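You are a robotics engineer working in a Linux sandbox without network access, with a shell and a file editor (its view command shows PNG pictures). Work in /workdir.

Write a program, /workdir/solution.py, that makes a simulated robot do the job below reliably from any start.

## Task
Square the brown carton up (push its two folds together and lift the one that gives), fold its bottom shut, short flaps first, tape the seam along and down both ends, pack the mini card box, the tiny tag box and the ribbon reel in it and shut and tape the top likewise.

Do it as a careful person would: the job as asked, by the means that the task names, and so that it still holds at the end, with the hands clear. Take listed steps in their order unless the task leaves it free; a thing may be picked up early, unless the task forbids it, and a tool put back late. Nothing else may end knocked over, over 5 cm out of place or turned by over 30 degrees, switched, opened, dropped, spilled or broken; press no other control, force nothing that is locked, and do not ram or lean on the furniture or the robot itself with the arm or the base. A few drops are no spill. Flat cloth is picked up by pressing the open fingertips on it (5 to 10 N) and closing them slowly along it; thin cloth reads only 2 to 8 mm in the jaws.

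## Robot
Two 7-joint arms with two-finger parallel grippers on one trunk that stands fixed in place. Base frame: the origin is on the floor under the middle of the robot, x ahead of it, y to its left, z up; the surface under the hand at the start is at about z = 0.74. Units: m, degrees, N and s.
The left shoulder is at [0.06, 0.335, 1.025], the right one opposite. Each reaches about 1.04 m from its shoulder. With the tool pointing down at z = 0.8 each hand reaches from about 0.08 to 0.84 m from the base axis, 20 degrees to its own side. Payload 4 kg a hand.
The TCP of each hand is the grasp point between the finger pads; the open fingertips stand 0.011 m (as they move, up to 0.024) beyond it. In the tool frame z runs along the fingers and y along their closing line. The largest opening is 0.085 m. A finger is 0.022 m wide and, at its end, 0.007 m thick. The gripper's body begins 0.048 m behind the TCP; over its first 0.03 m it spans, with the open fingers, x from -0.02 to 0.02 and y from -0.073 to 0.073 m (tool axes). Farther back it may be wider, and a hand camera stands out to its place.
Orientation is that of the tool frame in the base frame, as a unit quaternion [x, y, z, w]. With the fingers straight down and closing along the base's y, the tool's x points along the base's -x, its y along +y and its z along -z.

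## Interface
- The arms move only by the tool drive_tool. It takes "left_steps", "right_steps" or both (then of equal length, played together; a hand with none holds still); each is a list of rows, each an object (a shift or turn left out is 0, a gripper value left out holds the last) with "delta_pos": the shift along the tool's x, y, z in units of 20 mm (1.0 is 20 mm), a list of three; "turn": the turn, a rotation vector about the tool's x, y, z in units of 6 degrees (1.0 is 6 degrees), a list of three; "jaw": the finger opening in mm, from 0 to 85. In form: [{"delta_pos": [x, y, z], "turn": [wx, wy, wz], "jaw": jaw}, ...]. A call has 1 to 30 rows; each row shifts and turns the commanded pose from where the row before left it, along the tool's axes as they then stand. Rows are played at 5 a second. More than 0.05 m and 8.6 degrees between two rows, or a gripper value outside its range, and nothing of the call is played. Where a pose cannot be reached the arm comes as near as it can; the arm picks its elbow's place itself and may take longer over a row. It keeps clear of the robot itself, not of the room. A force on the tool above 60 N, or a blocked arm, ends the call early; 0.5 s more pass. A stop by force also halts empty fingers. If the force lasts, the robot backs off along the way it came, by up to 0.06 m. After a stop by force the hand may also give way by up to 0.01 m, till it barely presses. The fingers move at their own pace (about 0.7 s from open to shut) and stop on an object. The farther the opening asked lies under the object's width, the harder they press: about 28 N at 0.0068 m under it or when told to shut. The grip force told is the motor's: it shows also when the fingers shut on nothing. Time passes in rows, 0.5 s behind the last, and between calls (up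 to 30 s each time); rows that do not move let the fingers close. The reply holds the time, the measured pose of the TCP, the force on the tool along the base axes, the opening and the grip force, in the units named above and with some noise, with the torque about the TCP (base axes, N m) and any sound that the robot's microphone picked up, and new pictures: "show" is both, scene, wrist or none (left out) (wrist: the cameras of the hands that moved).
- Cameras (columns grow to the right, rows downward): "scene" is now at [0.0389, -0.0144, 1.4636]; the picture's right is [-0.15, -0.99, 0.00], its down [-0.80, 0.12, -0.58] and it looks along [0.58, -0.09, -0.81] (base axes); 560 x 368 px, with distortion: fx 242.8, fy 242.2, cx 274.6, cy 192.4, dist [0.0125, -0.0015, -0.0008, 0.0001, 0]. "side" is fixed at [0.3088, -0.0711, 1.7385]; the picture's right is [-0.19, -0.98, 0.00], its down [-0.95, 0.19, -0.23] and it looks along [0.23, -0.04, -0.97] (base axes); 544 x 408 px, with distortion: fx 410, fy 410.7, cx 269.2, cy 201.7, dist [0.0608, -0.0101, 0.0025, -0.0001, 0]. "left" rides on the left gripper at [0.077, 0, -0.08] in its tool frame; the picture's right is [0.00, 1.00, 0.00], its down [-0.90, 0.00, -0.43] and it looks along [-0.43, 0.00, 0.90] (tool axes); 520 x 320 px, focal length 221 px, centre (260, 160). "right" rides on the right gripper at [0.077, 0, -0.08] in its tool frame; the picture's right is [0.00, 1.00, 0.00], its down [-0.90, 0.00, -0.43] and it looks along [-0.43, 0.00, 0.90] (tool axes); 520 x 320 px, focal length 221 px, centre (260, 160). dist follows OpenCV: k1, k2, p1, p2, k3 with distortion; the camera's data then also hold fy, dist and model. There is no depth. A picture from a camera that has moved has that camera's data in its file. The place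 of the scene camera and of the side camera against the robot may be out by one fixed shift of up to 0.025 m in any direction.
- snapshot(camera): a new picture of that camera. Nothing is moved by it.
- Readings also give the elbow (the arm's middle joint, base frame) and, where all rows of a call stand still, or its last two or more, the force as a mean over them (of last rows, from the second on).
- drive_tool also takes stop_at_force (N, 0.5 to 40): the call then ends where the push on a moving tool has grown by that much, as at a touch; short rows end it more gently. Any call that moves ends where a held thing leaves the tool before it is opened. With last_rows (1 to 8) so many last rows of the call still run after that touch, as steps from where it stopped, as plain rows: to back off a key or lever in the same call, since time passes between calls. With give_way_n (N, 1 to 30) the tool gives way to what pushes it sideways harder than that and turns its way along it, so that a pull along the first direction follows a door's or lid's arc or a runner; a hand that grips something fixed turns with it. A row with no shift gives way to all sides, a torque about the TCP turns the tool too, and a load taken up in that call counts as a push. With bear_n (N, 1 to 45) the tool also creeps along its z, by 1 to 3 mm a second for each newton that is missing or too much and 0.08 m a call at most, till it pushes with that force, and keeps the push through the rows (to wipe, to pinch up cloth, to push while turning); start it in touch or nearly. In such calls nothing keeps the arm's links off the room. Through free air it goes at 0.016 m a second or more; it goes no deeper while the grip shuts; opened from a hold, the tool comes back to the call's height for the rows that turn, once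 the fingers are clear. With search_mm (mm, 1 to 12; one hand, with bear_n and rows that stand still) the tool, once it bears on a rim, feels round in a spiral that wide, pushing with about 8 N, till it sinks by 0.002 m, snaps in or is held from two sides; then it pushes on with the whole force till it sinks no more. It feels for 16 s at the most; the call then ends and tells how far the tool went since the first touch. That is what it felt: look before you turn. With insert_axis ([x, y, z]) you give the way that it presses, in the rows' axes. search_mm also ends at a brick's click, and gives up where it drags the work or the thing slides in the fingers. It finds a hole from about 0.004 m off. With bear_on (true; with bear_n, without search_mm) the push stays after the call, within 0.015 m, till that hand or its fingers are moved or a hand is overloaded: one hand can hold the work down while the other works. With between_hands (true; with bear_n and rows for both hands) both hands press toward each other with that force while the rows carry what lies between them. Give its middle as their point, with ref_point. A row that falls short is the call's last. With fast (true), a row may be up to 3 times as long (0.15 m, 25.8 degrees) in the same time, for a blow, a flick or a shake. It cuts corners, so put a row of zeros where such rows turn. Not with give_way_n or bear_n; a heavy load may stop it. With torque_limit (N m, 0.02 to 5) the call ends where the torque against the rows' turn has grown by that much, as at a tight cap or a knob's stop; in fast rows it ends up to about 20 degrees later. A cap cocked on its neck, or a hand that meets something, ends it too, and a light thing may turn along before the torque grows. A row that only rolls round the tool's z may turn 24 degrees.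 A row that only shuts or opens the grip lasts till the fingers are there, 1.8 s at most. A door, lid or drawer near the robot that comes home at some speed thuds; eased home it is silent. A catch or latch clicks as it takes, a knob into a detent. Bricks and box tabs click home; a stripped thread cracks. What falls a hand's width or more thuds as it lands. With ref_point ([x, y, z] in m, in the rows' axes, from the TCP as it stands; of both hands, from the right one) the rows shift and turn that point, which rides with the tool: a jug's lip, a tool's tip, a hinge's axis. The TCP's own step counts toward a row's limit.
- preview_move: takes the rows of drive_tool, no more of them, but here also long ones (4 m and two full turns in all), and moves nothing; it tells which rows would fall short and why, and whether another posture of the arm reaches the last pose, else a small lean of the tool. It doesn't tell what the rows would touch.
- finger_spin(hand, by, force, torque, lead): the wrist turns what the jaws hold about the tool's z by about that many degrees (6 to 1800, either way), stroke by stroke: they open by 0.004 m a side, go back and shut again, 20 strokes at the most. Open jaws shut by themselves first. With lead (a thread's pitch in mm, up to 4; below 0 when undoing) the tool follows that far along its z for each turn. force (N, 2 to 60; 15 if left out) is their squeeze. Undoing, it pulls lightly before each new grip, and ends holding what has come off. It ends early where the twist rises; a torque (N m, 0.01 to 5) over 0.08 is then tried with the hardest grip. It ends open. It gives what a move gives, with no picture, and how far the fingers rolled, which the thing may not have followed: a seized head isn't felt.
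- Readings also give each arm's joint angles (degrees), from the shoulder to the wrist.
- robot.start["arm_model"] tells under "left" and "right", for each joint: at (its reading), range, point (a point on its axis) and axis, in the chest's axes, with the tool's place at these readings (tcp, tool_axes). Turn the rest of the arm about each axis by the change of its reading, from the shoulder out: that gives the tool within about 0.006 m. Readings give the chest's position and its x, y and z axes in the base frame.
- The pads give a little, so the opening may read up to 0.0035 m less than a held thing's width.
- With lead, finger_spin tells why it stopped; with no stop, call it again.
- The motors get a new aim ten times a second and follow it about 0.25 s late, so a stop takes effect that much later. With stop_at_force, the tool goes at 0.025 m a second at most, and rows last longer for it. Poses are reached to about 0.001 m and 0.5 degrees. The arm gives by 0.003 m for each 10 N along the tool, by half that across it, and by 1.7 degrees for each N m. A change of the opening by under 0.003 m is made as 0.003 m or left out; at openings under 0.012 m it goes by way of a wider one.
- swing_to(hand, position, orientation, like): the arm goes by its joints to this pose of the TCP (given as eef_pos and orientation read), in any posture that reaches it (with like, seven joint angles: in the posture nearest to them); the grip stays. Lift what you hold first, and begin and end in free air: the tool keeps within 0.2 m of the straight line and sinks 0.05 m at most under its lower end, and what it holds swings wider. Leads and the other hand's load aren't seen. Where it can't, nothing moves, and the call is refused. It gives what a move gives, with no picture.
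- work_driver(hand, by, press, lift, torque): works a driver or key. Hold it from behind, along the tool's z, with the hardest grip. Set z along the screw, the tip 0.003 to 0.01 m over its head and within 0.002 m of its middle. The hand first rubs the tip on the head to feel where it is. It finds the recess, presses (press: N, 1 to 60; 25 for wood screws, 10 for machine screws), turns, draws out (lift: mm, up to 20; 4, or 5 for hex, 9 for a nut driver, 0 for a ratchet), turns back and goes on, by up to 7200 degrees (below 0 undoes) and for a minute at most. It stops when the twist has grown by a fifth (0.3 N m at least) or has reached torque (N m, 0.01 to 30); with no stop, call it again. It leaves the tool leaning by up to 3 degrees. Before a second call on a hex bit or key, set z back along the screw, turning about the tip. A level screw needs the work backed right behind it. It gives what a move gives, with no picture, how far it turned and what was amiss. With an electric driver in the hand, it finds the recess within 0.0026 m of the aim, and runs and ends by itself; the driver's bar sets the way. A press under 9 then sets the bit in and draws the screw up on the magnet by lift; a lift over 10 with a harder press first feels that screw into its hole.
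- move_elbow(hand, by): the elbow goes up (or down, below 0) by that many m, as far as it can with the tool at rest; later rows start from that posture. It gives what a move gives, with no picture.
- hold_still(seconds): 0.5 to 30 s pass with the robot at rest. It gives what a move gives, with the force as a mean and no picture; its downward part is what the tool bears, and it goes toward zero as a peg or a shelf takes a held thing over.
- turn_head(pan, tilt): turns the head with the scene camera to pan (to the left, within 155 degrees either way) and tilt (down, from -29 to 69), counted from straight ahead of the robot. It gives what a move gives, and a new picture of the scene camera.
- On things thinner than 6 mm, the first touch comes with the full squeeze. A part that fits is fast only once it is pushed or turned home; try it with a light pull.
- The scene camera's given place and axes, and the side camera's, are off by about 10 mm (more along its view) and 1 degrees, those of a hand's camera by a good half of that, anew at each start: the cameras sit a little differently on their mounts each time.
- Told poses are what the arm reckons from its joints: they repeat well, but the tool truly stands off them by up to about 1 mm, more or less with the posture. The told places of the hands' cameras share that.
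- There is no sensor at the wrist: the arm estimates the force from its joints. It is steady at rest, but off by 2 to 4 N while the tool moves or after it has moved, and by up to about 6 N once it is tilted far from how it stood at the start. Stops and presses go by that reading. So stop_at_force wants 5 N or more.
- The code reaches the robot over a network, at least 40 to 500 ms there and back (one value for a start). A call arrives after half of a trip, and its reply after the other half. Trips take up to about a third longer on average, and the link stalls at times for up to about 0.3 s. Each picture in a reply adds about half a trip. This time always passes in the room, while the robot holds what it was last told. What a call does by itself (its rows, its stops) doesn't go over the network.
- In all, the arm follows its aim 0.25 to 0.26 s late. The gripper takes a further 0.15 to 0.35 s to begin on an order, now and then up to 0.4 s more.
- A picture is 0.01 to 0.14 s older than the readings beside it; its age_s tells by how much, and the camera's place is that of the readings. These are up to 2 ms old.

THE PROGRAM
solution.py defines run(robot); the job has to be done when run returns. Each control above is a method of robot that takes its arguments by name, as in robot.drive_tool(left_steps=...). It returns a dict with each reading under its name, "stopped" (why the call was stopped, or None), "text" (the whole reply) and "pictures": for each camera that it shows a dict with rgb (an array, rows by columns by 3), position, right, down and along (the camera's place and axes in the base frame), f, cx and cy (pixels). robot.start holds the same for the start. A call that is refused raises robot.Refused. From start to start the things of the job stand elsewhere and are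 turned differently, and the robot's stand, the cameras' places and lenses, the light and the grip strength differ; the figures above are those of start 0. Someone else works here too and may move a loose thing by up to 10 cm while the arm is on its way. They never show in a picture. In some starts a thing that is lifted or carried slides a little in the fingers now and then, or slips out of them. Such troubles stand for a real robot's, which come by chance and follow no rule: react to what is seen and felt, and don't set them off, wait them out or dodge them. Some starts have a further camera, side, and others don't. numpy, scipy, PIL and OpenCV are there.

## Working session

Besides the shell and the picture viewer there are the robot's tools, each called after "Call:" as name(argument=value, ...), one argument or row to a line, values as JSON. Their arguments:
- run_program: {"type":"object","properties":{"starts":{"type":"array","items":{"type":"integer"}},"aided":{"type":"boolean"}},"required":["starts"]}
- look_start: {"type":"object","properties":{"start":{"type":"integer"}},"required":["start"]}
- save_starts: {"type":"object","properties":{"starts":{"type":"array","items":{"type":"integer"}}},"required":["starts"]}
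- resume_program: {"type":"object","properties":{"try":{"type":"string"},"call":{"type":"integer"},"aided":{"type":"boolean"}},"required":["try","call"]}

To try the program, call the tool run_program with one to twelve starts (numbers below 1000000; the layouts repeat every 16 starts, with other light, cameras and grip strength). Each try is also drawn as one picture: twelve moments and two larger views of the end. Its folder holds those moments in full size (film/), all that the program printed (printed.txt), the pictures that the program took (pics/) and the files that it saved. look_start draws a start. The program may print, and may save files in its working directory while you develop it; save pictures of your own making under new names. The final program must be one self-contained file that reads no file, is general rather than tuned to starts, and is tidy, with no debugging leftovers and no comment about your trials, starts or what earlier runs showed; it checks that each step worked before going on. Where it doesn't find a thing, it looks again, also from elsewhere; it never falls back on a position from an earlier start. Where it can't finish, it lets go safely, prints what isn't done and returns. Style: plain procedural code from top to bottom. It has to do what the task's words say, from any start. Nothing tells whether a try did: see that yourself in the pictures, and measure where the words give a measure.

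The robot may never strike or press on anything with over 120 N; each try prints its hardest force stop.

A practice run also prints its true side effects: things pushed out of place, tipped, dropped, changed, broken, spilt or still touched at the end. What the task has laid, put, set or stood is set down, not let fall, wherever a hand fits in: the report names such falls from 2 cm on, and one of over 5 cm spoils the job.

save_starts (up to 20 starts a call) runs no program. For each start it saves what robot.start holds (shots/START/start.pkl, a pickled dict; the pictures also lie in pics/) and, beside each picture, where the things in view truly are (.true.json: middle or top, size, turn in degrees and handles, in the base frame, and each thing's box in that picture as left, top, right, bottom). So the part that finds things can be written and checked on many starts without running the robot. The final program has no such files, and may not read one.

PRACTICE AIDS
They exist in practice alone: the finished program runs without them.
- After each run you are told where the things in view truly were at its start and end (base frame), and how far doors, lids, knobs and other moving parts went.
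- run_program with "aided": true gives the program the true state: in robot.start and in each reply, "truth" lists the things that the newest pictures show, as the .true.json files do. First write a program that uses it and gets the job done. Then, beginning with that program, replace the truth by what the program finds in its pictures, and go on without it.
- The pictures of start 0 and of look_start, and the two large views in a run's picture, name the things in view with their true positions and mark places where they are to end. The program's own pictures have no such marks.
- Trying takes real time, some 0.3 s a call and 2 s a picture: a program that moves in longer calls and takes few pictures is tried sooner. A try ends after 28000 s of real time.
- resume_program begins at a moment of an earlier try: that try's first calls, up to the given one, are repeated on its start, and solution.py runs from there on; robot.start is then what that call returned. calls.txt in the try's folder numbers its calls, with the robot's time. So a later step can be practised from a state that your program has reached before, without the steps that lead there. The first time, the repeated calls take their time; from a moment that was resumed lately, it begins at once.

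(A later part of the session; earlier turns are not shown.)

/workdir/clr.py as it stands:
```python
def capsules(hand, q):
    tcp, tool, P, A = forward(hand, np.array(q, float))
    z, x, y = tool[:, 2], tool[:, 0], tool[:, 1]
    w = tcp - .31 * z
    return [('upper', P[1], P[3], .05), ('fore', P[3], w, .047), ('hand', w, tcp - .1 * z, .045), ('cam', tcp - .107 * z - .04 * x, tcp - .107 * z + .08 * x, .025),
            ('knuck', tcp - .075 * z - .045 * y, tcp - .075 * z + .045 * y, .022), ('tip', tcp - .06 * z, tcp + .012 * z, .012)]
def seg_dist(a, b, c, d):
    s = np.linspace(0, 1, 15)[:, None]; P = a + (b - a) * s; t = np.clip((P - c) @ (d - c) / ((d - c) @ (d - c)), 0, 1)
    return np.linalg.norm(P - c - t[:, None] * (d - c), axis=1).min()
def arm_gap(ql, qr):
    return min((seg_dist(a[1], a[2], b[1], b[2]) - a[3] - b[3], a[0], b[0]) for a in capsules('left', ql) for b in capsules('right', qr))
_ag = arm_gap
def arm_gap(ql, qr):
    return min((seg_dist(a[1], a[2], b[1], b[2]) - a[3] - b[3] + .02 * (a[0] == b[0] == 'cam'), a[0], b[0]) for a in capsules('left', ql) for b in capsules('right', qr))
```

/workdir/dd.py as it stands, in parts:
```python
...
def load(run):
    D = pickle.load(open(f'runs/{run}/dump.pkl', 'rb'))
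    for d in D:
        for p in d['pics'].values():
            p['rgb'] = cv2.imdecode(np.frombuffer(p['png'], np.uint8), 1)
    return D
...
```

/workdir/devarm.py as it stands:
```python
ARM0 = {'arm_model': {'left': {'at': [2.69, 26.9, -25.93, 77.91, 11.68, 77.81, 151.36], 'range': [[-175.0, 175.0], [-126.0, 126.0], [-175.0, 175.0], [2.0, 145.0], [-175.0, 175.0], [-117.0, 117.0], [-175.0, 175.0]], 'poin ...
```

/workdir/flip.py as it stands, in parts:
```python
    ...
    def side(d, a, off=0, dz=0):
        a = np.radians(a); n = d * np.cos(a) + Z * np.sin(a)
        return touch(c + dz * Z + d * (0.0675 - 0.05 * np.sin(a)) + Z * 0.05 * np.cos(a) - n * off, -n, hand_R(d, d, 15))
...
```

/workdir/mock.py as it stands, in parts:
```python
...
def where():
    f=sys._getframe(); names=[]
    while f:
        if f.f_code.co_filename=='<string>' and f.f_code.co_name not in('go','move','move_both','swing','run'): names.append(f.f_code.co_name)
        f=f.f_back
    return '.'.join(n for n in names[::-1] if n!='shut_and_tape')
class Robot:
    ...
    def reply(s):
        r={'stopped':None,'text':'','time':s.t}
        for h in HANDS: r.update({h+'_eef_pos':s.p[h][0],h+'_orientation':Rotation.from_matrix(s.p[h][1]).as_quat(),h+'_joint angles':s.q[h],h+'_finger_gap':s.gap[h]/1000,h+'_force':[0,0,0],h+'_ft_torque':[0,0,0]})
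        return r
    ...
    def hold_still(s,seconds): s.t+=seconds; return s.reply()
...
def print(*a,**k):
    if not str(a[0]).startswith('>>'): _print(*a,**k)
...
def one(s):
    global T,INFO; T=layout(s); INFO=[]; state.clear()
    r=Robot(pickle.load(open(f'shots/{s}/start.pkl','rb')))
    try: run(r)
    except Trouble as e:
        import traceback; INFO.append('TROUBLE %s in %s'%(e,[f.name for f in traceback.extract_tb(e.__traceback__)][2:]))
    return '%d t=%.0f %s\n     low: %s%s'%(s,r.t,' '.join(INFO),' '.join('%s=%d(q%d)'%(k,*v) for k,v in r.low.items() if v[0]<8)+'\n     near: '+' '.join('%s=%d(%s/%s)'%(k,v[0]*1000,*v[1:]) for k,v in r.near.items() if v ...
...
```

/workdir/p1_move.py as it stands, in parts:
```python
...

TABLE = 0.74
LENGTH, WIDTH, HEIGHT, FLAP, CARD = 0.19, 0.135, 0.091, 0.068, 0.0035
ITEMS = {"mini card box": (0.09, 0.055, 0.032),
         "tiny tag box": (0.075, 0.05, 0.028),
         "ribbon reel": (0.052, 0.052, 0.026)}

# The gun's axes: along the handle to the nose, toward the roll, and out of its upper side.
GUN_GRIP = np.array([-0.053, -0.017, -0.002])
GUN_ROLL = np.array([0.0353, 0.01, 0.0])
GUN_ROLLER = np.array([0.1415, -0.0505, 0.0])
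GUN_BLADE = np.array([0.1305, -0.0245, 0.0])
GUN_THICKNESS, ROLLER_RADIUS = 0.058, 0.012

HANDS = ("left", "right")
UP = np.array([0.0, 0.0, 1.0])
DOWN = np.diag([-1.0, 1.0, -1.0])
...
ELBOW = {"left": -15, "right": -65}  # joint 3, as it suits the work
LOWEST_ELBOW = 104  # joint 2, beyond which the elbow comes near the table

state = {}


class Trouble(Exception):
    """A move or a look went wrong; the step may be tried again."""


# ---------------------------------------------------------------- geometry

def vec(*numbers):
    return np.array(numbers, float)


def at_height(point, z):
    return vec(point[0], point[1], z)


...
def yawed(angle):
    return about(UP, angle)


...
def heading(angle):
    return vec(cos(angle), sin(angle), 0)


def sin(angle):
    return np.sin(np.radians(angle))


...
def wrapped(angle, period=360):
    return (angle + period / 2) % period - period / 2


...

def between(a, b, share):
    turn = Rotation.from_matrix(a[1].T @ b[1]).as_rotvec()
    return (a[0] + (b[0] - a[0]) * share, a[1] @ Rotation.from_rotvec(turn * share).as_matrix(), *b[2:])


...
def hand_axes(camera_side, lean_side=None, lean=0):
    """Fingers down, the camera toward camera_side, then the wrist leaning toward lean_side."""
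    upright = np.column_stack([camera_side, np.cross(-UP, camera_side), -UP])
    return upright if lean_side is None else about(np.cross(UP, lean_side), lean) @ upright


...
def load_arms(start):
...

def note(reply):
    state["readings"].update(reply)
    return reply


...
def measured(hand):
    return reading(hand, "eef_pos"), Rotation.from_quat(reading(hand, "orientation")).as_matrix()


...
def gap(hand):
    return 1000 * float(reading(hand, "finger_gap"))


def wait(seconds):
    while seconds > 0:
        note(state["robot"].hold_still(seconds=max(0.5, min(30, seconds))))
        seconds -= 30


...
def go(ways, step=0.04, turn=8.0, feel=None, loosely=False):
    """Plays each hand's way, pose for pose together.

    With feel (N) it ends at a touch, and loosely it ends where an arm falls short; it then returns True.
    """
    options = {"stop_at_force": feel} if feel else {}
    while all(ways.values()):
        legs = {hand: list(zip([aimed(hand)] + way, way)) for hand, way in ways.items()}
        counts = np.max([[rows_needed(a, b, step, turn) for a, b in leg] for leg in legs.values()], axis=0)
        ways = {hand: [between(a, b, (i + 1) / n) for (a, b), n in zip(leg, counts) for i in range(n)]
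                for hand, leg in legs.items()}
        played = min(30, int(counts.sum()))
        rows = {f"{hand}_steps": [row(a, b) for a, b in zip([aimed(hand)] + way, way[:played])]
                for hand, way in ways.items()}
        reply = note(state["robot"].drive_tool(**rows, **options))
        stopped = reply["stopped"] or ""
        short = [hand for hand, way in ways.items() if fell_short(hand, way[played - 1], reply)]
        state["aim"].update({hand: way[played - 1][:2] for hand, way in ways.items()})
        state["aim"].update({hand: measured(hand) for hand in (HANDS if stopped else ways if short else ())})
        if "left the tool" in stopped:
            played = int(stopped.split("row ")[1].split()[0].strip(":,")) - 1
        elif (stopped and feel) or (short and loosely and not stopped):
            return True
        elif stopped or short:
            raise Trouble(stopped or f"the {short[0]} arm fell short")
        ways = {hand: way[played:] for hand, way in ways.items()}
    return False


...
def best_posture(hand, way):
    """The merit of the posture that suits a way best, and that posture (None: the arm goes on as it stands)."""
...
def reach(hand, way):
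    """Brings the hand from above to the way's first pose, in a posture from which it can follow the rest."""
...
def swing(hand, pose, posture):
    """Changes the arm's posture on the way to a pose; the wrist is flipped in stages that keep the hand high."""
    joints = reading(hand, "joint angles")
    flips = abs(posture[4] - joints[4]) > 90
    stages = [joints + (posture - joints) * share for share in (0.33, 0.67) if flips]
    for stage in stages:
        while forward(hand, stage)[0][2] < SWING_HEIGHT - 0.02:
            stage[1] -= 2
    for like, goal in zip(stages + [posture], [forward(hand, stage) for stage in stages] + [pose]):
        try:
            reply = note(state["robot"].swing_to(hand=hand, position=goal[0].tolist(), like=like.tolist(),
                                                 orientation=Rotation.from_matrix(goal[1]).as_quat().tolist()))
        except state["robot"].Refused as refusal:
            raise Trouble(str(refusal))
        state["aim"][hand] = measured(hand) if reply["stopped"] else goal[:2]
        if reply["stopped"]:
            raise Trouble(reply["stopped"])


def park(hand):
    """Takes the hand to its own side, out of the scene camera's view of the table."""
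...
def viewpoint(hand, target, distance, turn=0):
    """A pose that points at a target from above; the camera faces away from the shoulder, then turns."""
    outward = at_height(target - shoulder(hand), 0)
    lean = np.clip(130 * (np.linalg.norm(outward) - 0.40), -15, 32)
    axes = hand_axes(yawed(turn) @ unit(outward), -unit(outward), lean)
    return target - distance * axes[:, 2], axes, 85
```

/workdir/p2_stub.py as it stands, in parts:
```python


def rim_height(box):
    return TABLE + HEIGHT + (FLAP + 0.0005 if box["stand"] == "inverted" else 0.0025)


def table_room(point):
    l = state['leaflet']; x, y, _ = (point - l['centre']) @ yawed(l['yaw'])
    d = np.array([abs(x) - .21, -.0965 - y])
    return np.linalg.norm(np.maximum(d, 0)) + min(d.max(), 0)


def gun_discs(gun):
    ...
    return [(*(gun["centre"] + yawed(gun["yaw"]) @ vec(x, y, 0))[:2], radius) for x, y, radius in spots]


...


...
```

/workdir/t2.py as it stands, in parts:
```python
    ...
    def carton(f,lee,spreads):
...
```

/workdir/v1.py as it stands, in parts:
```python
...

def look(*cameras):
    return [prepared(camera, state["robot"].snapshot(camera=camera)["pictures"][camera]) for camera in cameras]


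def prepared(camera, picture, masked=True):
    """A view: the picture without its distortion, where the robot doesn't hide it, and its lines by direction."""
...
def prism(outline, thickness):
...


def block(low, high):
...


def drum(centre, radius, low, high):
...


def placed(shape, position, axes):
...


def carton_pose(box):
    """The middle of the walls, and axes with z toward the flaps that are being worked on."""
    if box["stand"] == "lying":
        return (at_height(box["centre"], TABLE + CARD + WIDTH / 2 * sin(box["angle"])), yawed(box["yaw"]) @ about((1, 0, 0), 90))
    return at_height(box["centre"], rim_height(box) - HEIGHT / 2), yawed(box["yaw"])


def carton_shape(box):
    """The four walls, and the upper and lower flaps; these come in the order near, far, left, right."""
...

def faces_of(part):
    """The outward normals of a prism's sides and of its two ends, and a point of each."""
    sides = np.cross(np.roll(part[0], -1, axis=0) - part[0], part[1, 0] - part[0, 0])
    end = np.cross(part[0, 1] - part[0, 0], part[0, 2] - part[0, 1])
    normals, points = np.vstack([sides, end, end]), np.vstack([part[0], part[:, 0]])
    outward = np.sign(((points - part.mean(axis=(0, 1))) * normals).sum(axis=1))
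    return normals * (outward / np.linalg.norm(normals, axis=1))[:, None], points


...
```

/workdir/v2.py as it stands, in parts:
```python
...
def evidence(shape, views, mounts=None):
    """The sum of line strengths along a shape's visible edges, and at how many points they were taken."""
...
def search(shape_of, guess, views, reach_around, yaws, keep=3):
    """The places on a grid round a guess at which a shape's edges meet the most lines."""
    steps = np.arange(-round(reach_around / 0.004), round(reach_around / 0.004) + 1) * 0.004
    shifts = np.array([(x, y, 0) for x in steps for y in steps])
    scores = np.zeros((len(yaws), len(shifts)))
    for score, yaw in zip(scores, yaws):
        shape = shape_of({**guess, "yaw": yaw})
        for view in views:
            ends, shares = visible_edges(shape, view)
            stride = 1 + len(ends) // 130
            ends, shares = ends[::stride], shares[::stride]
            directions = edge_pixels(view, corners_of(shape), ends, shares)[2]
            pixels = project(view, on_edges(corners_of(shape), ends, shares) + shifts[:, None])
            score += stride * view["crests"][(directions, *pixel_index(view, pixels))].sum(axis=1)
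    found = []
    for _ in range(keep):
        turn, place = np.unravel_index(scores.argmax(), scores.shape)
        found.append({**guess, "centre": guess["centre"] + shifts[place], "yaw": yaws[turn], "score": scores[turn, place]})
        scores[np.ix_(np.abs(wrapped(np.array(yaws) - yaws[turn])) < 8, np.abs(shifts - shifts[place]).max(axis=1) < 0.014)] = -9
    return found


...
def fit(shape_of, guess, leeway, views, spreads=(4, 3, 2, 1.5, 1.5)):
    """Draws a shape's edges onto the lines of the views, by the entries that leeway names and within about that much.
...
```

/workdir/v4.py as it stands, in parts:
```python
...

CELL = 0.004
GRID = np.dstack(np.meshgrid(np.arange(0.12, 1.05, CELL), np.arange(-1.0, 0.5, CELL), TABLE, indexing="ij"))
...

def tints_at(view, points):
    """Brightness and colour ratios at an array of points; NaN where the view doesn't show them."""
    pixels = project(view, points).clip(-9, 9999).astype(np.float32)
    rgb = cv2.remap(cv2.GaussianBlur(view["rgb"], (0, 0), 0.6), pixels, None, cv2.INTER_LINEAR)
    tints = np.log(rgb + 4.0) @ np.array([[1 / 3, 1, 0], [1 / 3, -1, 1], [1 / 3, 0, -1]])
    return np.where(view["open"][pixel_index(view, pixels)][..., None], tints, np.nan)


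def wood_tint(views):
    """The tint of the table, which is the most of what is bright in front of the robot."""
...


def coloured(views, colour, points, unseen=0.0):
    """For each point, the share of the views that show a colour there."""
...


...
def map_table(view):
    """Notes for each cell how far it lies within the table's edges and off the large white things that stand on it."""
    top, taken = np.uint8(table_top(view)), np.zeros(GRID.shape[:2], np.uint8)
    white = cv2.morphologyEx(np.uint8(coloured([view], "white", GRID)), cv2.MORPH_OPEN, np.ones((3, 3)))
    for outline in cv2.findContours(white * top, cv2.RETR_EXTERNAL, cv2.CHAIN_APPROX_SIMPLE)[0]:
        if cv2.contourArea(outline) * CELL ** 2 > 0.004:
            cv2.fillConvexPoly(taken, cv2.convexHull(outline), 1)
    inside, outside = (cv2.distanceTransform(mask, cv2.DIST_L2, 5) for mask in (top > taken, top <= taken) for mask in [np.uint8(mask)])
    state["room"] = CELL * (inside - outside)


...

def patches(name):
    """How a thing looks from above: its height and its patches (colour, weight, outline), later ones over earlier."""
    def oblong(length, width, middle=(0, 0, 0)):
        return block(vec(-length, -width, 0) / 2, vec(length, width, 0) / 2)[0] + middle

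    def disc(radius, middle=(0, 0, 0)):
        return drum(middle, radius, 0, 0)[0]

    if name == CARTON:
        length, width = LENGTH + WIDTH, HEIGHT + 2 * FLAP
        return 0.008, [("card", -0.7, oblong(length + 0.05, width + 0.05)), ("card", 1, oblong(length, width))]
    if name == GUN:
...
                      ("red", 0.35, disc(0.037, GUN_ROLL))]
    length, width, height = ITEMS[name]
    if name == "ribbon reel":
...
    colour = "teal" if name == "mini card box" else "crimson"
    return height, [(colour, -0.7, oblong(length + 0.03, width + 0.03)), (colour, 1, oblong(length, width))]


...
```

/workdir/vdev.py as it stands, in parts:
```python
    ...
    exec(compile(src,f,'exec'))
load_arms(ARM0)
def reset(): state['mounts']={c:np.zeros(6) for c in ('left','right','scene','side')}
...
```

View /workdir/tmp/v.png

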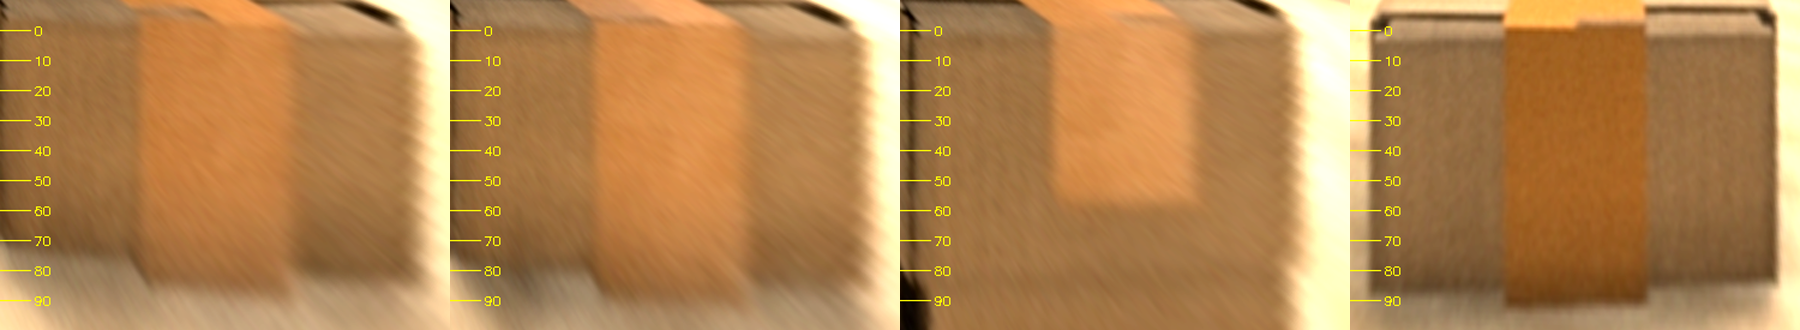

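```bash
cd /workdir && grep -h "pick_up:\|pick_up.set_jaws" runs/043_start101/log.txt runs/043_start106/log.txt runs/036_start0/log.txt | sed 's/ q \[.*//' | awk '{print $3,$NF}' | tr '\n' ';'; echo; grep -n "lay_tape\|heard\|press" runs/047_start101/log.txt | grep -v " l \[" | cut -c1-72 | tail -24; cat mock.py m2.py mk_all.sh
```

```text
pack.pick_up:908 g79.2;pack.pick_up.set_jaws:289 g54.5;pack.pick_up:913 g54.5;pack.pick_up:908 g73.9;pack.pick_up.set_jaws:289 g49.6;pack.pick_up:913 g49.6;pack.pick_up:908 g76.3;pack.pick_up.set_jaws:289 g51.3;pack.pick_up:913 g51.3;pack.pick_up:908 g79.0;pack.pick_up.set_jaws:289 g54.2;pack.pick_up:913 g54.2;pack.pick_up:908 g74.1;pack.pick_up.set_jaws:289 g49.6;pack.pick_up:913 g49.6;pack.pick_up:908 g76.3;pack.pick_up.set_jaws:289 g51.2;pack.pick_up:913 g51.2;stage.pack.pick_up:861 g79.2;stage.pack.pick_up.set_jaws:284 g54.5;stage.pack.pick_up:866 g54.5;stage.pack.pick_up:861 g74.3;stage.pack.pick_up.set_jaws:284 g49.6;stage.pack.pick_up:866 g49.6;stage.pack.pick_up:861 g76.0;stage.pack.pick_up.set_jaws:284 g51.2;stage.pack.pick_up:866 g51.2;
185: #484 t1348 stage.lay_tape:838 r [ 0.259 -0.265  0.971] e [-2  0  0]
186:>> TEXT heard: rip
187:>> press (-1, 0) 0.011 4.229148528210286
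188: #485 t1349 stage.lay_tape:838 r [ 0.262 -0.264  0.971] e [-2  1  0]
189:>> press (-1, 0) 0.01374068281078069 5.202128491811257
190: #486 t1350 stage.lay_tape:838 r [ 0.263 -0.264  0.971] e [-2  0  0]
191:>> press (-1, 0) 0.01530707945859469 5.231122031806583
192: #487 t1351 stage.lay_tape:839 r [ 0.264 -0.264  0.963] e [-2  0 -1]
193:>> TEXT heard: rip
194: #488 t1352 stage.lay_tape:839 r [ 0.264 -0.264  0.957] e [-2  0  0]
195: #489 t1353 stage.lay_tape:839 r [ 0.264 -0.265  0.949] e [-2  0 -1]
196: #490 t1355 stage.lay_tape:839 r [ 0.264 -0.265  0.943] e [-2  0  0]
197:>> TEXT heard: rip
198: #491 t1356 stage.lay_tape:839 r [ 0.264 -0.265  0.936] e [-2 -1  0]
199:>> TEXT heard: snap, rip
200: #492 t1357 stage.lay_tape:839 r [ 0.264 -0.265  0.929] e [-2 -1  0]
201:>> TEXT heard: rip
202: #493 t1358 stage.lay_tape:839 r [ 0.264 -0.265  0.922] e [-2 -1  0]
203: #494 t1359 stage.lay_tape:839 r [ 0.264 -0.265  0.915] e [-1 -1  0]
204: #495 t1360 stage.lay_tape:839 r [ 0.264 -0.265  0.915] e [-1 -1  0]
205: #496 t1362 stage.lay_tape:842 r [ 0.286 -0.259  0.937] e [0 0 0] 0.
206:>> TEXT heard: snap
207: #497 t1364 stage.lay_tape:845 r [ 0.264 -0.266  0.952] e [ 1 -1 -1]
208: #498 t1368 stage.lay_tape:846 r [ 0.42  -0.442  1.118] e [ 0 -2 -2]
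import sys, pickle, json, numpy as np
from multiprocessing import Pool
exec(open('p1_move.py').read()); exec(open('p2_stub.py').read()); exec(open('p3_job.py').read()); exec(open('clr.py').read())
def layout(s):
    th={}
    for c in ['scene','side','left','right']:
        try: j=json.load(open(f'shots/{s}/pics/000_{c}.true.json'))
        except Exception as e: continue
        for t in j['things']: th[t['name']]=t
    return th
def where():
    f=sys._getframe(); names=[]
    while f:
        if f.f_code.co_filename=='<string>' and f.f_code.co_name not in('go','move','move_both','swing','run'): names.append(f.f_code.co_name)
        f=f.f_back
    return '.'.join(n for n in names[::-1] if n!='shut_and_tape')
class Robot:
    class Refused(Exception): pass
    def __init__(s,start):
        s.start=start; s.q={h:vec(*start[h+'_joint angles']) for h in HANDS}; s.gap={h:85 for h in HANDS}; s.t=0; s.low={}; s.near={}; s.swings=[]
        s.p={h:(vec(*start[h+'_eef_pos']),Rotation.from_quat(start[h+'_orientation']).as_matrix()) for h in HANDS}
    def reply(s):
        r={'stopped':None,'text':'','time':s.t}
        for h in HANDS: r.update({h+'_eef_pos':s.p[h][0],h+'_orientation':Rotation.from_matrix(s.p[h][1]).as_quat(),h+'_joint angles':s.q[h],h+'_finger_gap':s.gap[h]/1000,h+'_force':[0,0,0],h+'_ft_torque':[0,0,0]})
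        return r
    def drive_tool(s,**kw):
        for i in range(30):
          for h in HANDS:
            for r in kw.get(h+'_steps',[])[i:i+1]:
                p,R=s.p[h]; s.p[h]=(p+R@vec(*r['delta_pos'])*.02,R@Rotation.from_rotvec(np.radians(vec(*r['turn'])*6)).as_matrix())
                if 'jaw' in r: s.gap[h]=r['jaw'] if r['jaw'] else 22
                q=inverse(h,s.p[h],s.q[h]); a=state['arms'][h]; k=where()+':'+h[0]
                if q is None:
                    s.low[k]=(-1,0); len(sys.argv)>1 and INFO.append("\n"+str((k,round(s.t),s.p[h][0].round(2),s.p[h][1][:,2].round(2),s.q[h].round()))); f=postures(h,s.p[h]); q=f[0] if f else s.q[h]
                else:
                    m=np.minimum(q-a['low'],a['high']-q); s.low[k]=min(s.low.get(k,(99,0)),(int(m.min()),int(m.argmin())+1))
                if np.abs(q-s.q[h]).max()>20 and 'reach' not in k: s.low[k+'~']=min(s.low.get(k+'~',(0,0)),(-int(np.abs(q-s.q[h]).max()),int(np.abs(q-s.q[h]).argmax())+1))
                s.q[h]=q
                if i%3==0 and (h=='right' or 'right_steps' not in kw): s.near[k[:-2]]=min(s.near.get(k[:-2],(9,)),arm_gap(s.q['left'],s.q['right']))
        s.t+=.2*max(len(kw.get(h+'_steps',[])) for h in HANDS)+.8
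        return s.reply()
    def swing_to(s,hand,position,orientation,like):
        for f in (.2,.4,.6,.8,1):
            q=dict(s.q); q[hand]=q[hand]+(vec(*like)-q[hand])*f; k=where()+'.swing'; s.near[k]=min(s.near.get(k,(9,)),arm_gap(q['left'],q['right']))
        s.t+=np.abs(vec(*like)-s.q[hand]).max()/50; s.ns=getattr(s,'ns',0)+1
        s.q[hand]=vec(*like); s.p[hand]=(vec(*position),Rotation.from_quat(orientation).as_matrix()); s.t+=1; k=where().replace('.reach','')+':'+hand[0]; s.swings+=[k]*(s.swings[-1:]!=[k]); return s.reply()
    def hold_still(s,seconds): s.t+=seconds; return s.reply()
def thing(n): t=T[n]; return {'centre':at_height(t['centre'],0),'yaw':t['yaw']}
def survey():
    for h in HANDS: park(h)
    c=thing('brown carton'); flat={'stand':'lying','centre':c['centre']+.0675*heading(c['yaw']),'yaw':c['yaw'],'angle':2}
    state['discs']={n:item_discs(n,thing(n)) for n in ITEMS}; state['discs']['gun']=gun_discs(thing('red tape gun'))
    l=thing('carton leaflet') if 'carton leaflet' in T else {'centre':vec(.88,-.15,0),'yaw':-90}
    state['leaflet']=l
    INFO.append('sq %s->%s'%(np.r_[flat['centre'][:2],flat['yaw']].round(2),np.r_[squaring_place(flat)[0][:2],squaring_place(flat)[1]].round(2))); INFO.append('B %s %s'%(working_place()[0][:2].round(2),working_place()[1]))
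    for h,az in (('left',(-120,0,120)),('right',(-120,0,120))):
        for a in az: reach(h,[viewpoint(h,at_height(flat['centre'],TABLE),.29,a)])
        park(h)
    return flat
def find_box(box,stay=False):
    if not stay:
        if state['robot'].gap['right']!=22 or aimed('right')[0][2]<1.11: park('right')
        reach('left',[box_viewpoint(box)])
    return box
def find_gun():
    g=thing('red tape gun'); reach('right',[viewpoint('right',at_height(g['centre'],TABLE+.03),.2)]); return g
def find_item(n,stay=False):
    i=thing(n)
    if not stay: reach('left',[viewpoint('left',at_height(i['centre'],TABLE+.03),.15)])
    return i
import os; TAU=float(os.environ.get('TAU',34))
def gun_in_hand(): return {'droop':TAU,'tcp':vec(-.053-.021*sin(TAU),-.017,-.023+.021*cos(TAU))-GUN_ROLLER,'tool':pitched(-TAU)@yawed(180)@DOWN}
def push_at(*a): return 6
_print=print
def print(*a,**k):
    if not str(a[0]).startswith('>>'): _print(*a,**k)
def look_at_tape(box): pass
def look_at_far_end(box): pass
np.set_printoptions(suppress=True)
def check_held(n): pass
def one(s):
    global T,INFO; T=layout(s); INFO=[]; state.clear()
    r=Robot(pickle.load(open(f'shots/{s}/start.pkl','rb')))
    try: run(r)
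    except Trouble as e:
        import traceback; INFO.append('TROUBLE %s in %s'%(e,[f.name for f in traceback.extract_tb(e.__traceback__)][2:]))
    return '%d t=%.0f %s\n     low: %s%s'%(s,r.t,' '.join(INFO),' '.join('%s=%d(q%d)'%(k,*v) for k,v in r.low.items() if v[0]<8)+'\n     near: '+' '.join('%s=%d(%s/%s)'%(k,v[0]*1000,*v[1:]) for k,v in r.near.items() if v[0]<.05),'\n     swings: '+' '.join(r.swings) if len(sys.argv)>1 else ' | %d swings'%r.ns)
if __name__=='__main__':
    for l in Pool(2).imap(one,[int(a) for a in sys.argv[1:]] or (0,2,6,7,8,10,12)): print(l,flush=True)
# isolated mock: m2.py 'python statement using box' [stand]
import sys
src=open('mock.py').read(); exec(src[:src.index('def one(s)')])
PLACES=[(.45,10,8),(.45,16,8),(.43,22,10),(.42,26,12),(.48,14,4)]
START=pickle.load(open('shots/0/start.pkl','rb'))
def trial(a):
    global T,INFO
    code,stand,(span,bearing,skew)=a; T=layout(0); INFO=[]; state.clear(); r=Robot(START)
    state.update(robot=r,readings=dict(START)); load_arms(START); state['aim']={h:measured(h) for h in HANDS}
    state['discs']={n:item_discs(n,thing(n)) for n in ITEMS}; state['discs']['gun']=gun_discs(thing('red tape gun'))
    B=at_height(shoulder('right'),0)+span*heading(bearing); state['place']=(B,180+bearing+skew)
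    box={'stand':stand,'centre':B,'yaw':180+bearing+skew,'angle':90,'flaps':(0,0,0,0) if stand=='inverted' else (0,0,-25,-25)}
    park('left'); find_box(box); r.low={}; r.near={}; r.ns=0; err=''
    try: exec(code,globals(),{'box':box})
    except Trouble as e: err='TROUBLE %s'%e
    short=lambda k:k.replace('<module>.','').replace('.drive_tool.where','').replace('.swing_to.where','').replace('trial.','').replace('fold_','').replace('_flaps','').replace('turn_over.','')
    return '  %s %s low: %s | near: %s | %d sw'%((span,bearing,skew),err,' '.join('%s=%d(q%d)'%(short(k),*v) for k,v in r.low.items() if v[0]<9),' '.join('%s=%d(%s/%s)'%(short(k),v[0]*1000,*v[1:]) for k,v in r.near.items() if v[0]<.03),r.ns)
if __name__=='__main__':
    args=sys.argv[1:]; sys.argv=sys.argv[:1]
    with Pool(2) as pool:
        for a in args:
            code,_,stands=a.partition('@')
            for stand in (stands or 'inverted').split(','):
                print(code,stand); print('\n'.join(pool.map(trial,[(code,stand,p) for p in PLACES])))
python3 mock.py 2>&1 | grep -v '^(' | sed -E 's/_flaps//g; s/fold_//g; s/[a-z_.]*=[2-4][0-9]\([a-z/]*\) ?//g; s/spread_long=1[0-9].knuck.cam.//; s/long=1[0-9].knuck.cam.//; s/sq .*B/B/; s/[a-z_.]*:[lr]=[67].q.. ?//g' | tr -s ' \n' | paste - - - | cut -c1-330
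```

```bash
cd /workdir && mkdir -p old && cp p1_move.py p2_stub.py p3_job.py v1.py v2.py v3.py v4.py vdev.py mock.py old/ && python3 - <<'E'
p1=open('p1_move.py').read()
a=p1.index('TABLE = 0.74'); b=p1.index('HANDS = (')
p1=p1[:a]+'''TABLE = 0.74
CARTON, GUN, REEL = "brown carton", "tape gun", "ribbon reel"
LENGTH, WIDTH, HEIGHT, FLAP, CARD, SLOT = 0.19, 0.135, 0.091, 0.068, 0.0035, 0.003
ITEMS = {"mini card box": (0.09, 0.055, 0.032), "tiny tag box": (0.075, 0.05, 0.028), REEL: (0.052, 0.052, 0.026)}

# The gun's axes: along the handle to the nose, toward the roll, and out of its upper side.
GUN_GRIP = np.array([-0.053, -0.017, -0.002])
GUN_ROLL = np.array([0.0353, 0.01, 0.0])
GUN_ROLLER = np.array([0.1415, -0.0505, 0.0])
GUN_BLADE = np.array([0.1305, -0.0245, 0.0])
GUN_THICKNESS, HANDLE_WIDTH, ROLLER_RADIUS = 0.058, 0.022, 0.012
GUN_SLANT = 34  # by so much the nose hangs down in the fingers

'''+p1[b:]
p1=p1.replace('''LOWEST_ELBOW = 104  # joint 2, beyond which the elbow comes near the table

state = {}
''','''LOWEST_ELBOW = 104  # joint 2, beyond which the elbow comes near the table

DIRECTIONS = 12  # of the lines that are told apart in a picture
CELL = 0.004
GRID = np.dstack(np.meshgrid(np.arange(0.12, 0.92, CELL), np.arange(-1.0, 0.5, CELL), TABLE, indexing="ij"))
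# The lowest and highest brightness, red over green and green over blue, as logarithms against the table's wood.
COLOURS = {"card": ((-0.6, -0.02, -0.04), (-0.13, 0.17, 0.2)),
           "white": ((-0.35, -0.3, -0.6), (9, 0.0, -0.12)),
           "teal": ((-9, -9, -0.7), (9, -0.3, 0.1)),
           "crimson": ((-9, 0.3, -9), (9, 9, -0.27)),
           "red": ((-9, 0.3, -0.3), (9, 9, 0.1)),
           "orange": ((-9, 0.08, 0.05), (9, 0.45, 9)),
           "yellow": ((-0.8, -0.15, 0.15), (9, 0.11, 9))}

state = {}
''')
p1=p1.replace('''def between(a, b, share):''','''def same_place(a, b, shift, turn, period=360):
    return np.linalg.norm(a["centre"] - b["centre"]) < shift and abs(wrapped(a["yaw"] - b["yaw"], period)) < turn


def between(a, b, share):''')
p1=p1.replace('''def wait(seconds):
    while seconds > 0:
        note(state["robot"].hold_still(seconds=max(0.5, min(30, seconds))))
        seconds -= 30
''','''def check_loads():
    for hand, name in list(state["loads"].items()):
        width = 1000 * (HANDLE_WIDTH if name == GUN else ITEMS[name][1])
        if gap(hand) < width - 3.5:
            del state["loads"][hand]
            raise Trouble(f"the {name} has slipped out of the fingers")


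def wait(seconds):
    while seconds > 0:
        note(state["robot"].hold_still(seconds=max(0.5, min(30, seconds))))
        seconds -= 30
    check_loads()


def heard(sound):
    return sound in state["sounds"]
''')
p1=p1.replace('''def note(reply):
    state["readings"].update(reply)
''','''def note(reply):
    state["readings"].update(reply)
    state["sounds"] += "".join(line for line in reply["text"].splitlines() if line.startswith("heard"))
''')
p1=p1.replace('''    options = {"stop_at_force": feel} if feel else {}
    while''','''    options, state["sounds"] = {"stop_at_force": feel} if feel else {}, ""
    while''')
p1=p1.replace('''        if "left the tool" in stopped:
''','''        check_loads()
        if "left the tool" in stopped:
''')
p1=p1.replace('''        if reply["stopped"]:
            raise Trouble(reply["stopped"])


def park''','''        check_loads()
        if reply["stopped"]:
            raise Trouble(reply["stopped"])


def park''')
open('p1_move.py','w').write(p1)

v1=open('v1.py').read(); v2=open('v2.py').read(); v4=open('v4.py').read()
v2=v2.replace(', "score": scores[turn, place]','')
v4=v4[:v4.index('CELL = 0.004')]+v4[v4.index('def tints_at'):]
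v4=v4[:v4.index('def patches')]
v4=v4.replace('''    inside, outside = (cv2.distanceTransform(mask, cv2.DIST_L2, 5) for mask in (top > taken, top <= taken) for mask in [np.uint8(mask)])''','''    inside, outside = (cv2.distanceTransform(np.uint8(mask), cv2.DIST_L2, 5) for mask in (top > taken, top <= taken))''')
v1=v1.replace('''def carton_pose(box):''','''def rim_height(box):
    return TABLE + HEIGHT + (FLAP + 0.0005 if box["stand"] == "inverted" else 0.0025)


def box_frame(box):
    """The middle of the upper rim, the way along the seam toward the robot, and the way to the robot's right."""
    return at_height(box["centre"], rim_height(box)), heading(box["yaw"]), heading(box["yaw"] + 90)


def carton_pose(box):''')
v1=v1.replace('''def faces_of(part):''','''def gun_shape(position, axes):
    """The roll, the rim and the knob of its hub, the handle, and the end of the side plate."""
    return placed([drum(GUN_ROLL, 0.054, -0.024, 0.025), drum(GUN_ROLL, 0.037, 0.025, 0.0253),
                   drum(GUN_ROLL, 0.0136, 0.025, 0.029), block((-0.152, -0.027, -0.013), (-0.023, -0.006, 0.013)),
                   block((-0.039, -0.027, -0.029), (0, 0.024, -0.0266))], position, axes)


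def thing_shape(thing):
    """The gun, the reel with its flanges and label, or a box with its lid, lying on the table."""
    if thing["name"] == GUN:
        return gun_shape(at_height(thing["centre"], TABLE + GUN_THICKNESS / 2), yawed(thing["yaw"]))
    length, width, height = ITEMS[thing["name"]]
    if thing["name"] == REEL:
        parts = [drum((0, 0), radius, top - 0.001, top)
                 for radius, top in ((width / 2, 0.002), (width / 2, height), (0.02, height + 0.0003))]
    else:
        parts = [block((-length / 2, -width / 2, low), (length / 2, width / 2, high))
                 for low, high in ((0, height - 0.012), (height - 0.012, height))]
    return placed(parts, at_height(thing["centre"], TABLE), yawed(thing["yaw"]))


def faces_of(part):''')
v2+='''

def support(shape, views):
    """How well the views bear a shape out: about 0.3 where it stands, half that or less elsewhere."""
    total, count = evidence(shape, views)
    return total / (count + 30)


def best_of(shape_of, things, views):
    """The thing whose edges the views bear out best; an edge where they show none counts against it."""
    return max(things, key=lambda thing: np.dot(evidence(shape_of(thing), views), (1, -0.1)))
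'''
open('p2a.py','w').write(v1+v2+v4.rstrip()+'\n')
E
cat > p2b.py <<'E'


def patches(name):
    """How a thing looks from above: its height and its patches (colour, weight, outline), later ones over earlier."""
    def oblong(length, width, middle=(0, 0, 0)):
        return block(vec(-length, -width, 0) / 2, vec(length, width, 0) / 2)[0] + middle

    def disc(radius, middle=(0, 0, 0)):
        return drum(middle, radius, 0, 0)[0]

    if name == CARTON:
        length, width = LENGTH + WIDTH, HEIGHT + 2 * FLAP
        return 0.008, [("card", -0.7, oblong(length + 0.05, width + 0.05)), ("card", 1, oblong(length, width))]
    if name == GUN:
        return 0.044, [("red", 0.35, oblong(0.128, 0.02, (-0.088, -0.017, 0))), ("orange", 0.3, disc(0.054, GUN_ROLL)),
                       ("red", 0.35, disc(0.037, GUN_ROLL))]
    length, width, height = ITEMS[name]
    if name == REEL:
        return height, [("yellow", -2, disc(0.06)), ("white", 0.3, disc(0.027)), ("yellow", 0.8, disc(0.017))]
    colour = "teal" if name == "mini card box" else "crimson"
    return height, [(colour, -0.7, oblong(length + 0.03, width + 0.03)), (colour, 1, oblong(length, width))]


def spot(name, views, cells):
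    """On which of some cells a thing's colours are matched best, and how well (up to 1)."""
    height, parts = patches(name)
    maps = {colour: np.float32(coloured(views, colour, GRID + height * UP, 0.15)) for colour, _, _ in parts}
    half = int(max(np.linalg.norm(outline, axis=1).max() for _, _, outline in parts) / CELL) + 1
    found = []
    for yaw in range(0, {GUN: 360, REEL: 1}.get(name, 180), 6):
        stencil = np.zeros((2 * half + 1,) * 2, np.uint8)
        for index, (_, _, outline) in enumerate(parts, 1):
            cv2.fillConvexPoly(stencil, np.int32(((outline @ yawed(yaw).T)[:, 1::-1] / CELL + half) * 16), index, shift=4)
        match = cells * sum(weight * cv2.filter2D(maps[colour], -1, (stencil == index) / (stencil == index).sum(),
                                                  borderType=cv2.BORDER_CONSTANT)
                            for index, (colour, weight, _) in enumerate(parts, 1))
        found.append({"name": name, "centre": at_height(GRID.reshape(-1, 3)[match.argmax()], 0), "yaw": yaw,
                      "match": match.max()})
    return max(found, key=lambda thing: thing["match"])


def shows_tape(box, view):
    """Whether a band that is redder than the card beside it runs along the seam and down the near end."""
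    rim, along, across = box_frame(box)
    seam = rim + CARD * UP + np.outer(np.linspace(-0.08, 0.08, 9), along)
    end = rim + (LENGTH / 2 + CARD) * along - np.outer((0.01, 0.017, 0.024), UP)
    for stations, spare in ((seam, 1), (end, 1)):
        redness = tints_at(view, stations[:, None] + np.outer((-0.048, 0.048, -0.007, 0.007), across))[..., 1:].sum(axis=2)
        if not (redness[:, 2:].min(axis=1) - np.fmin(*redness[:, :2].T) > 0.13).sum() >= len(stations) - spare:
            return False
    return True


# ---------------------------------------------------------------- finding the things

def locate_thing(name, views):
    """The gun or one of the things to pack as the views show it on the table, or None."""
    rough = spot(name, views, state["room"] > -0.01)
    if rough["match"] < 0.45:
        return None
    yaws = rough["yaw"] + np.arange(-15, 16, 3) * (name != REEL)
    leeway = {"centre": (0.005, 0.005, 0), "yaw": 4 * (name != REEL)}
    starts = search(thing_shape, rough, views, 0.02, np.unique(yaws), 2)
    thing = best_of(thing_shape, [fit(thing_shape, start, leeway, views) for start in [rough] + starts], views)
    state["things"][name] = thing
    return thing


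def lookouts(name):
    """Where to look for a thing: where it was last seen, where the scene camera shows it, then all over the table."""
    if name in state["things"]:
        yield state["things"][name]["centre"]
    for hand in HANDS:
        park(hand)
    yield spot(name, look("scene"), state["room"] > -0.01)["centre"]
    for x, y in itertools.product((0.42, 0.62), (-0.55, -0.3) if name == GUN else (0.1, -0.1, -0.3)):
        yield vec(x, y, 0)


def find_thing(name, hand):
    for place in lookouts(name):
        pose = viewpoint(hand, at_height(place, TABLE + 0.03), 0.22)
        if best_posture(hand, [pose])[0] >= 0:
            reach(hand, [pose])
            thing = locate_thing(name, look(hand))
            if thing:
                return thing
    raise Trouble(f"the {name} is nowhere to be seen")


def lies_in(name, box):
    """Whether the left camera, from above the open carton, shows a thing in it."""
    local = np.abs((GRID - box["centre"]) @ yawed(box["yaw"]))
    return spot(name, look("left"), (local[..., 0] < LENGTH / 2) & (local[..., 1] < WIDTH / 2))["match"] > 0.4


def gun_in_hand():
    """How the gun sits in the right hand: the TCP's place from the roller and the tool's axes, in the gun's axes."""
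    tcp, tool = measured("right")
    views = [prepared("right", snapshot("right"), masked=False)]

    def gun_to_tool(hold):
        return Rotation.from_rotvec(hold["turn"], degrees=True).as_matrix().T @ yawed(180) @ DOWN

    def shape_of(hold):
        axes = tool @ gun_to_tool(hold).T
        return gun_shape(tcp - axes @ hold["grip"], axes)

    starts = [{"grip": GUN_GRIP + (slid, 0, -0.003), "turn": vec(0, GUN_SLANT + sunk, 0)}
              for slid in (-0.024, -0.016, -0.008, 0, 0.008) for sunk in (-12, 0, 12)]
    leeway = {"grip": (0.006, 0.0007, 0.004), "turn": (1, 6, 1.5)}
    hold = best_of(shape_of, [fit(shape_of, start, leeway, views, (14, 10, 7, 5, 3)) for start in starts], views)
    hold = fit(shape_of, hold, leeway, views, (3, 2, 2))
    if support(shape_of(hold), views) < 0.2 or abs(hold["turn"][1] - GUN_SLANT) > 14 or abs(hold["grip"][0] + 0.06) > 0.018:
        raise Trouble("the gun has shifted in the fingers")
    return {"tcp": hold["grip"] - GUN_ROLLER, "tool": gun_to_tool(hold)}


# ---------------------------------------------------------------- finding the carton

def locate_box(guess, views):
    """The carton as the views show it within a hand's length of a guess; flaps that are taken to be shut stay so."""
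    leeway = {"centre": (0.005, 0.005, 0), "yaw": 3, "angle": 0.1 if guess["angle"] < 8 else 2}
    if guess["stand"] != "lying" and min(guess["flaps"]) < 90:
        leeway["flaps"] = 3
    starts = [guess] + search(carton_shape, guess, views, 0.112, guess["yaw"] + np.arange(-36, 37, 4))
    box = best_of(carton_shape, [fit(carton_shape, start, leeway, views, (4, 3, 2)) for start in starts], views)
    for flap in (2, 3, 0, 1) if "flaps" in leeway else ():
        if flap >= 2 or max(box["flaps"][2:]) < 25:
            others = [{**box, "flaps": np.where(np.arange(4) == flap, angle, box["flaps"])} for angle in range(-45, 106, 5)]
            box = best_of(carton_shape, [box] + others, views)
    return fit(carton_shape, box, leeway, views, (3, 2, 1.5, 1.5))


def other_states(box):
    """How else the carton may stand after a step that was meant to leave it like this."""
    if box["stand"] == "lying":
        tube = {**box, "stand": "inverted", "angle": 87, "flaps": (0, 0, 0, 0)}
        return [{**box, "angle": angle} for angle in (2, 25, 45, 65, 87)] + [tube]
    shut = [{**box, "flaps": (90, 90, angle, angle)} for angle in (52, 90)]
    if box["stand"] == "inverted":
        return shut + [{**box, "stand": stand, "flaps": (0, 0, 0, 0)} for stand in ("lying", "upright")]
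    return shut + [{**box, "stand": "inverted", "flaps": (90, 90, 90, 90)}]


def box_viewpoint(hand, box):
    height = {"lying": 0.07 * sin(box["angle"]), "inverted": 0.125, "upright": 0.08}[box["stand"]]
    target = at_height(box["centre"], TABLE + height)
    if hand == "right":
        return viewpoint(hand, target, 0.24)
    axes = hand_axes(heading(-75), heading(105), 36)
    return target + axes @ (0.03, 0, -0.27), axes, 85


def find_box(expected):
    """Looks where the carton is and how it stands: with the scene camera and the left one, then with the right one."""
    for hand, other in (HANDS, HANDS[::-1]):
        if hand in state["loads"]:
            break
        if other not in state["loads"]:
            park(other)
        reach(hand, [box_viewpoint(hand, expected)])
        views = look("scene", hand)
        box = locate_box(expected, views)
        if support(carton_shape(box), views) < 0.23:
            box = best_of(carton_shape, [box] + [locate_box(guess, views) for guess in other_states(expected)], views)
        if support(carton_shape(box), views) > 0.18:
            taped = box["stand"] != "lying" and min(box["flaps"][2:]) > 75 and shows_tape(box, views[0])
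            return {**box, "taped": taped, **({"flaps": (90, 90, 90, 90)} if taped else {})}
    raise Trouble("the carton can't be made out")


def glance(box, *hands):
    """The carton as the cameras show it from where they are; raises Trouble if it has clearly been moved."""
    views, leeway = look("scene", *hands), {"centre": (0.002, 0.002, 0), "yaw": 1}
    starts = [box] + search(carton_shape, box, views, 0.112, box["yaw"] + np.arange(-36, 37, 6), 1)
    here, there = (fit(carton_shape, start, leeway, views) for start in starts)
    moved = evidence(carton_shape(there), views)[0] > 1.4 * evidence(carton_shape(here), views)[0] + 15
    if moved and not same_place(there, box, 0.012, 6):
        raise Trouble("the carton has been moved")
    return there if moved else here


# ---------------------------------------------------------------- the first look

def pads_shape(_):
    """The pads of the open fingers, in the tool's axes."""
    outline = np.array([(-0.011, 0, -0.0264), (0.011, 0, -0.0264), (0.011, 0, 0.0063), (0.007, 0, 0.011),
                        (-0.007, 0, 0.011), (-0.011, 0, 0.0063)])
    return [prism(outline + (0, side * 0.0426, 0), vec(0, side * 0.0056, 0)) for side in (-1, 1)]


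def views_round(centre):
    """Three views of a place by each hand's camera, and the same views of its own fingers, in the tool's axes."""
    views, of_fingers = [], {hand: [] for hand in HANDS}
    for hand in HANDS:
        for turn in (-120, 0, 120):
            reach(hand, [viewpoint(hand, at_height(centre, TABLE), 0.29, turn)])
            picture, (tcp, tool) = snapshot(hand), measured(hand)
            views.append(prepared(hand, picture))
            view = prepared(hand, picture, masked=False)
            of_fingers[hand].append({**view, "position": (view["position"] - tcp) @ tool, "axes": tool.T @ view["axes"]})
        park(hand)
    return views, of_fingers


def calibrate(rough, scenes, views, of_fingers):
    """Fits the flat carton and the errors of the cameras' mounts to the views, and returns the carton."""
    def fit_all(flat, hand_leeway, spreads):
        leeway = {"centre": (0.02, 0.02, 0), "yaw": 5, "left": hand_leeway, "right": hand_leeway,
                  "scene": (0.015, 0.015, 0.02, 0.02, 0.02, 0.02)}
        flat = fit(carton_shape, {**flat, **state["mounts"]}, leeway, scenes + views, spreads)
        state["mounts"] = {camera: flat.pop(camera) for camera in state["mounts"]}
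        return flat

    guess = {"stand": "lying", "centre": rough["centre"], "angle": 2}
    yaws = wrapped(rough["yaw"] + np.r_[-9:10:3, 171:190:3])
    starts = search(carton_shape, guess, views, 0.072, yaws, 4)
    flat = best_of(carton_shape, [fit(carton_shape, start, {"centre": (0.005, 0.005, 0), "yaw": 3}, views) for start in starts], views)
    seen, = search(carton_shape, {**flat, "centre": rough["centre"]}, scenes, 0.02, [flat["yaw"]], 1)
    state["mounts"]["scene"][:3] = (flat["centre"] - seen["centre"]) @ scenes[0]["axes"]
    flat = fit_all(flat, (0.002, 0.002, 0.003, 0.002, 0.002, 0), (6, 5, 4, 3, 2, 1.5))
    for spreads in ((6, 5, 4, 3, 2, 1.5), (2, 1.5)):
        for hand in HANDS:
            state["mounts"] = fit(pads_shape, state["mounts"], {hand: (0.002, 0.002, 0.002, 0, 0, 0.002)}, of_fingers[hand], spreads)
        flat = fit_all(flat, (0, 0, 0, 0.005, 0.005, 0), (2, 1.5, 1.5))
    return flat


def survey():
    """Maps the table and finds the flat carton, whose edges also tell how the cameras truly sit, and the other things."""
    for pan, tilt in ((-12, 54), (-12, 54), (-22, 58), (-4, 50)):
        state["mounts"] = {camera: np.zeros(6) for camera in ("scene", *HANDS)}
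        for hand in HANDS:
            park(hand)
        scenes = [prepared("scene", note(state["robot"].turn_head(pan=pan, tilt=tilt))["pictures"]["scene"])]
        state["wood"] = {"scene": wood_tint(scenes)}
        map_table(scenes[0])
        rough = spot(CARTON, scenes, (state["room"] > 0.06) & (GRID[..., 0] < 0.75))
        views, of_fingers = views_round(rough["centre"])
        scenes += look("scene")
        flat = calibrate(rough, scenes, views, of_fingers)
        if min(support(carton_shape(flat), [view]) for view in scenes + views) > 0.12:
            break
    else:
        raise Trouble("the flat carton can't be made out")
    state["wood"].update({hand: wood_tint([view for view in views if view["camera"] == hand]) for hand in HANDS})
    map_table(scenes[-1])
    for name in (*ITEMS, GUN):
        locate_thing(name, scenes[-1:] + views[1::3]) or find_thing(name, "right" if name == GUN else "left")
    state["gun home"] = state["things"][GUN]
    return flat
E
python3 - <<'E'
s=open('/workdir/p2a.py').read()
s=s.replace('''def look(*cameras):
    return [prepared(camera, state["robot"].snapshot(camera=camera)["pictures"][camera]) for camera in cameras]
''','''def snapshot(camera):
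    return state["robot"].snapshot(camera=camera)["pictures"][camera]


def look(*cameras):
    return [prepared(camera, snapshot(camera)) for camera in cameras]
''')
open('/workdir/p2a.py','w').write(s)
s=open('/workdir/vdev.py').read()
a=s.index("exec(open('p1_move.py')"); b=s.index('load_arms(ARM0)')
s=s[:a]+"for f in ('p1_move.py','p2a.py','p2b.py','p3_job.py','devarm.py'): exec(compile(open(f).read(),f,'exec'))\nstate.update(things={},loads={})\n"+s[b:]
open('/workdir/vdev.py','w').write(s)
E
grep -h "heard" runs/047_start101/log.txt | head -2; grep -o '"text".*' -r probe.py | head -1; python3 - <<'E'
import pickle
st=pickle.load(open('/workdir/shots/0/start.pkl','rb')); print(st.keys()); print(st.get('text','')[:300])
E
```

```text
>> TEXT heard: rip
>> TEXT heard: rip
dict_keys(['stopped', 'text', 'time', 'left_eef_pos', 'left_orientation', 'left_force', 'left_ft_torque', 'left_finger_gap', 'left_gripper_force', 'left_joint angles', 'left_elbow', 'right_eef_pos', 'right_orientation', 'right_force', 'right_ft_torque', 'right_finger_gap', 'right_gripper_force', 'right_joint angles', 'right_elbow', 'chest position', 'chest axes', 'head pan, tilt', 'pictures', 'arm_model'])
time: 0.0
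left_eef_pos: [0.5148, 0.1741, 1.0267]
left_orientation: [0.0, 1.0, 0.0, 0.0]
left_force: [0.0, 0.0, 0.0]
left_ft_torque: [0.0, 0.0, 0.0]
left_finger_gap: 0.0853
left_gripper_force: 0.1
left_joint angles: [2.7, 26.9, -25.9, 77.9, 11.7, 77.8, 151.4]
left_elbow: [0.2481, 0.327, 1.401]
right_
```

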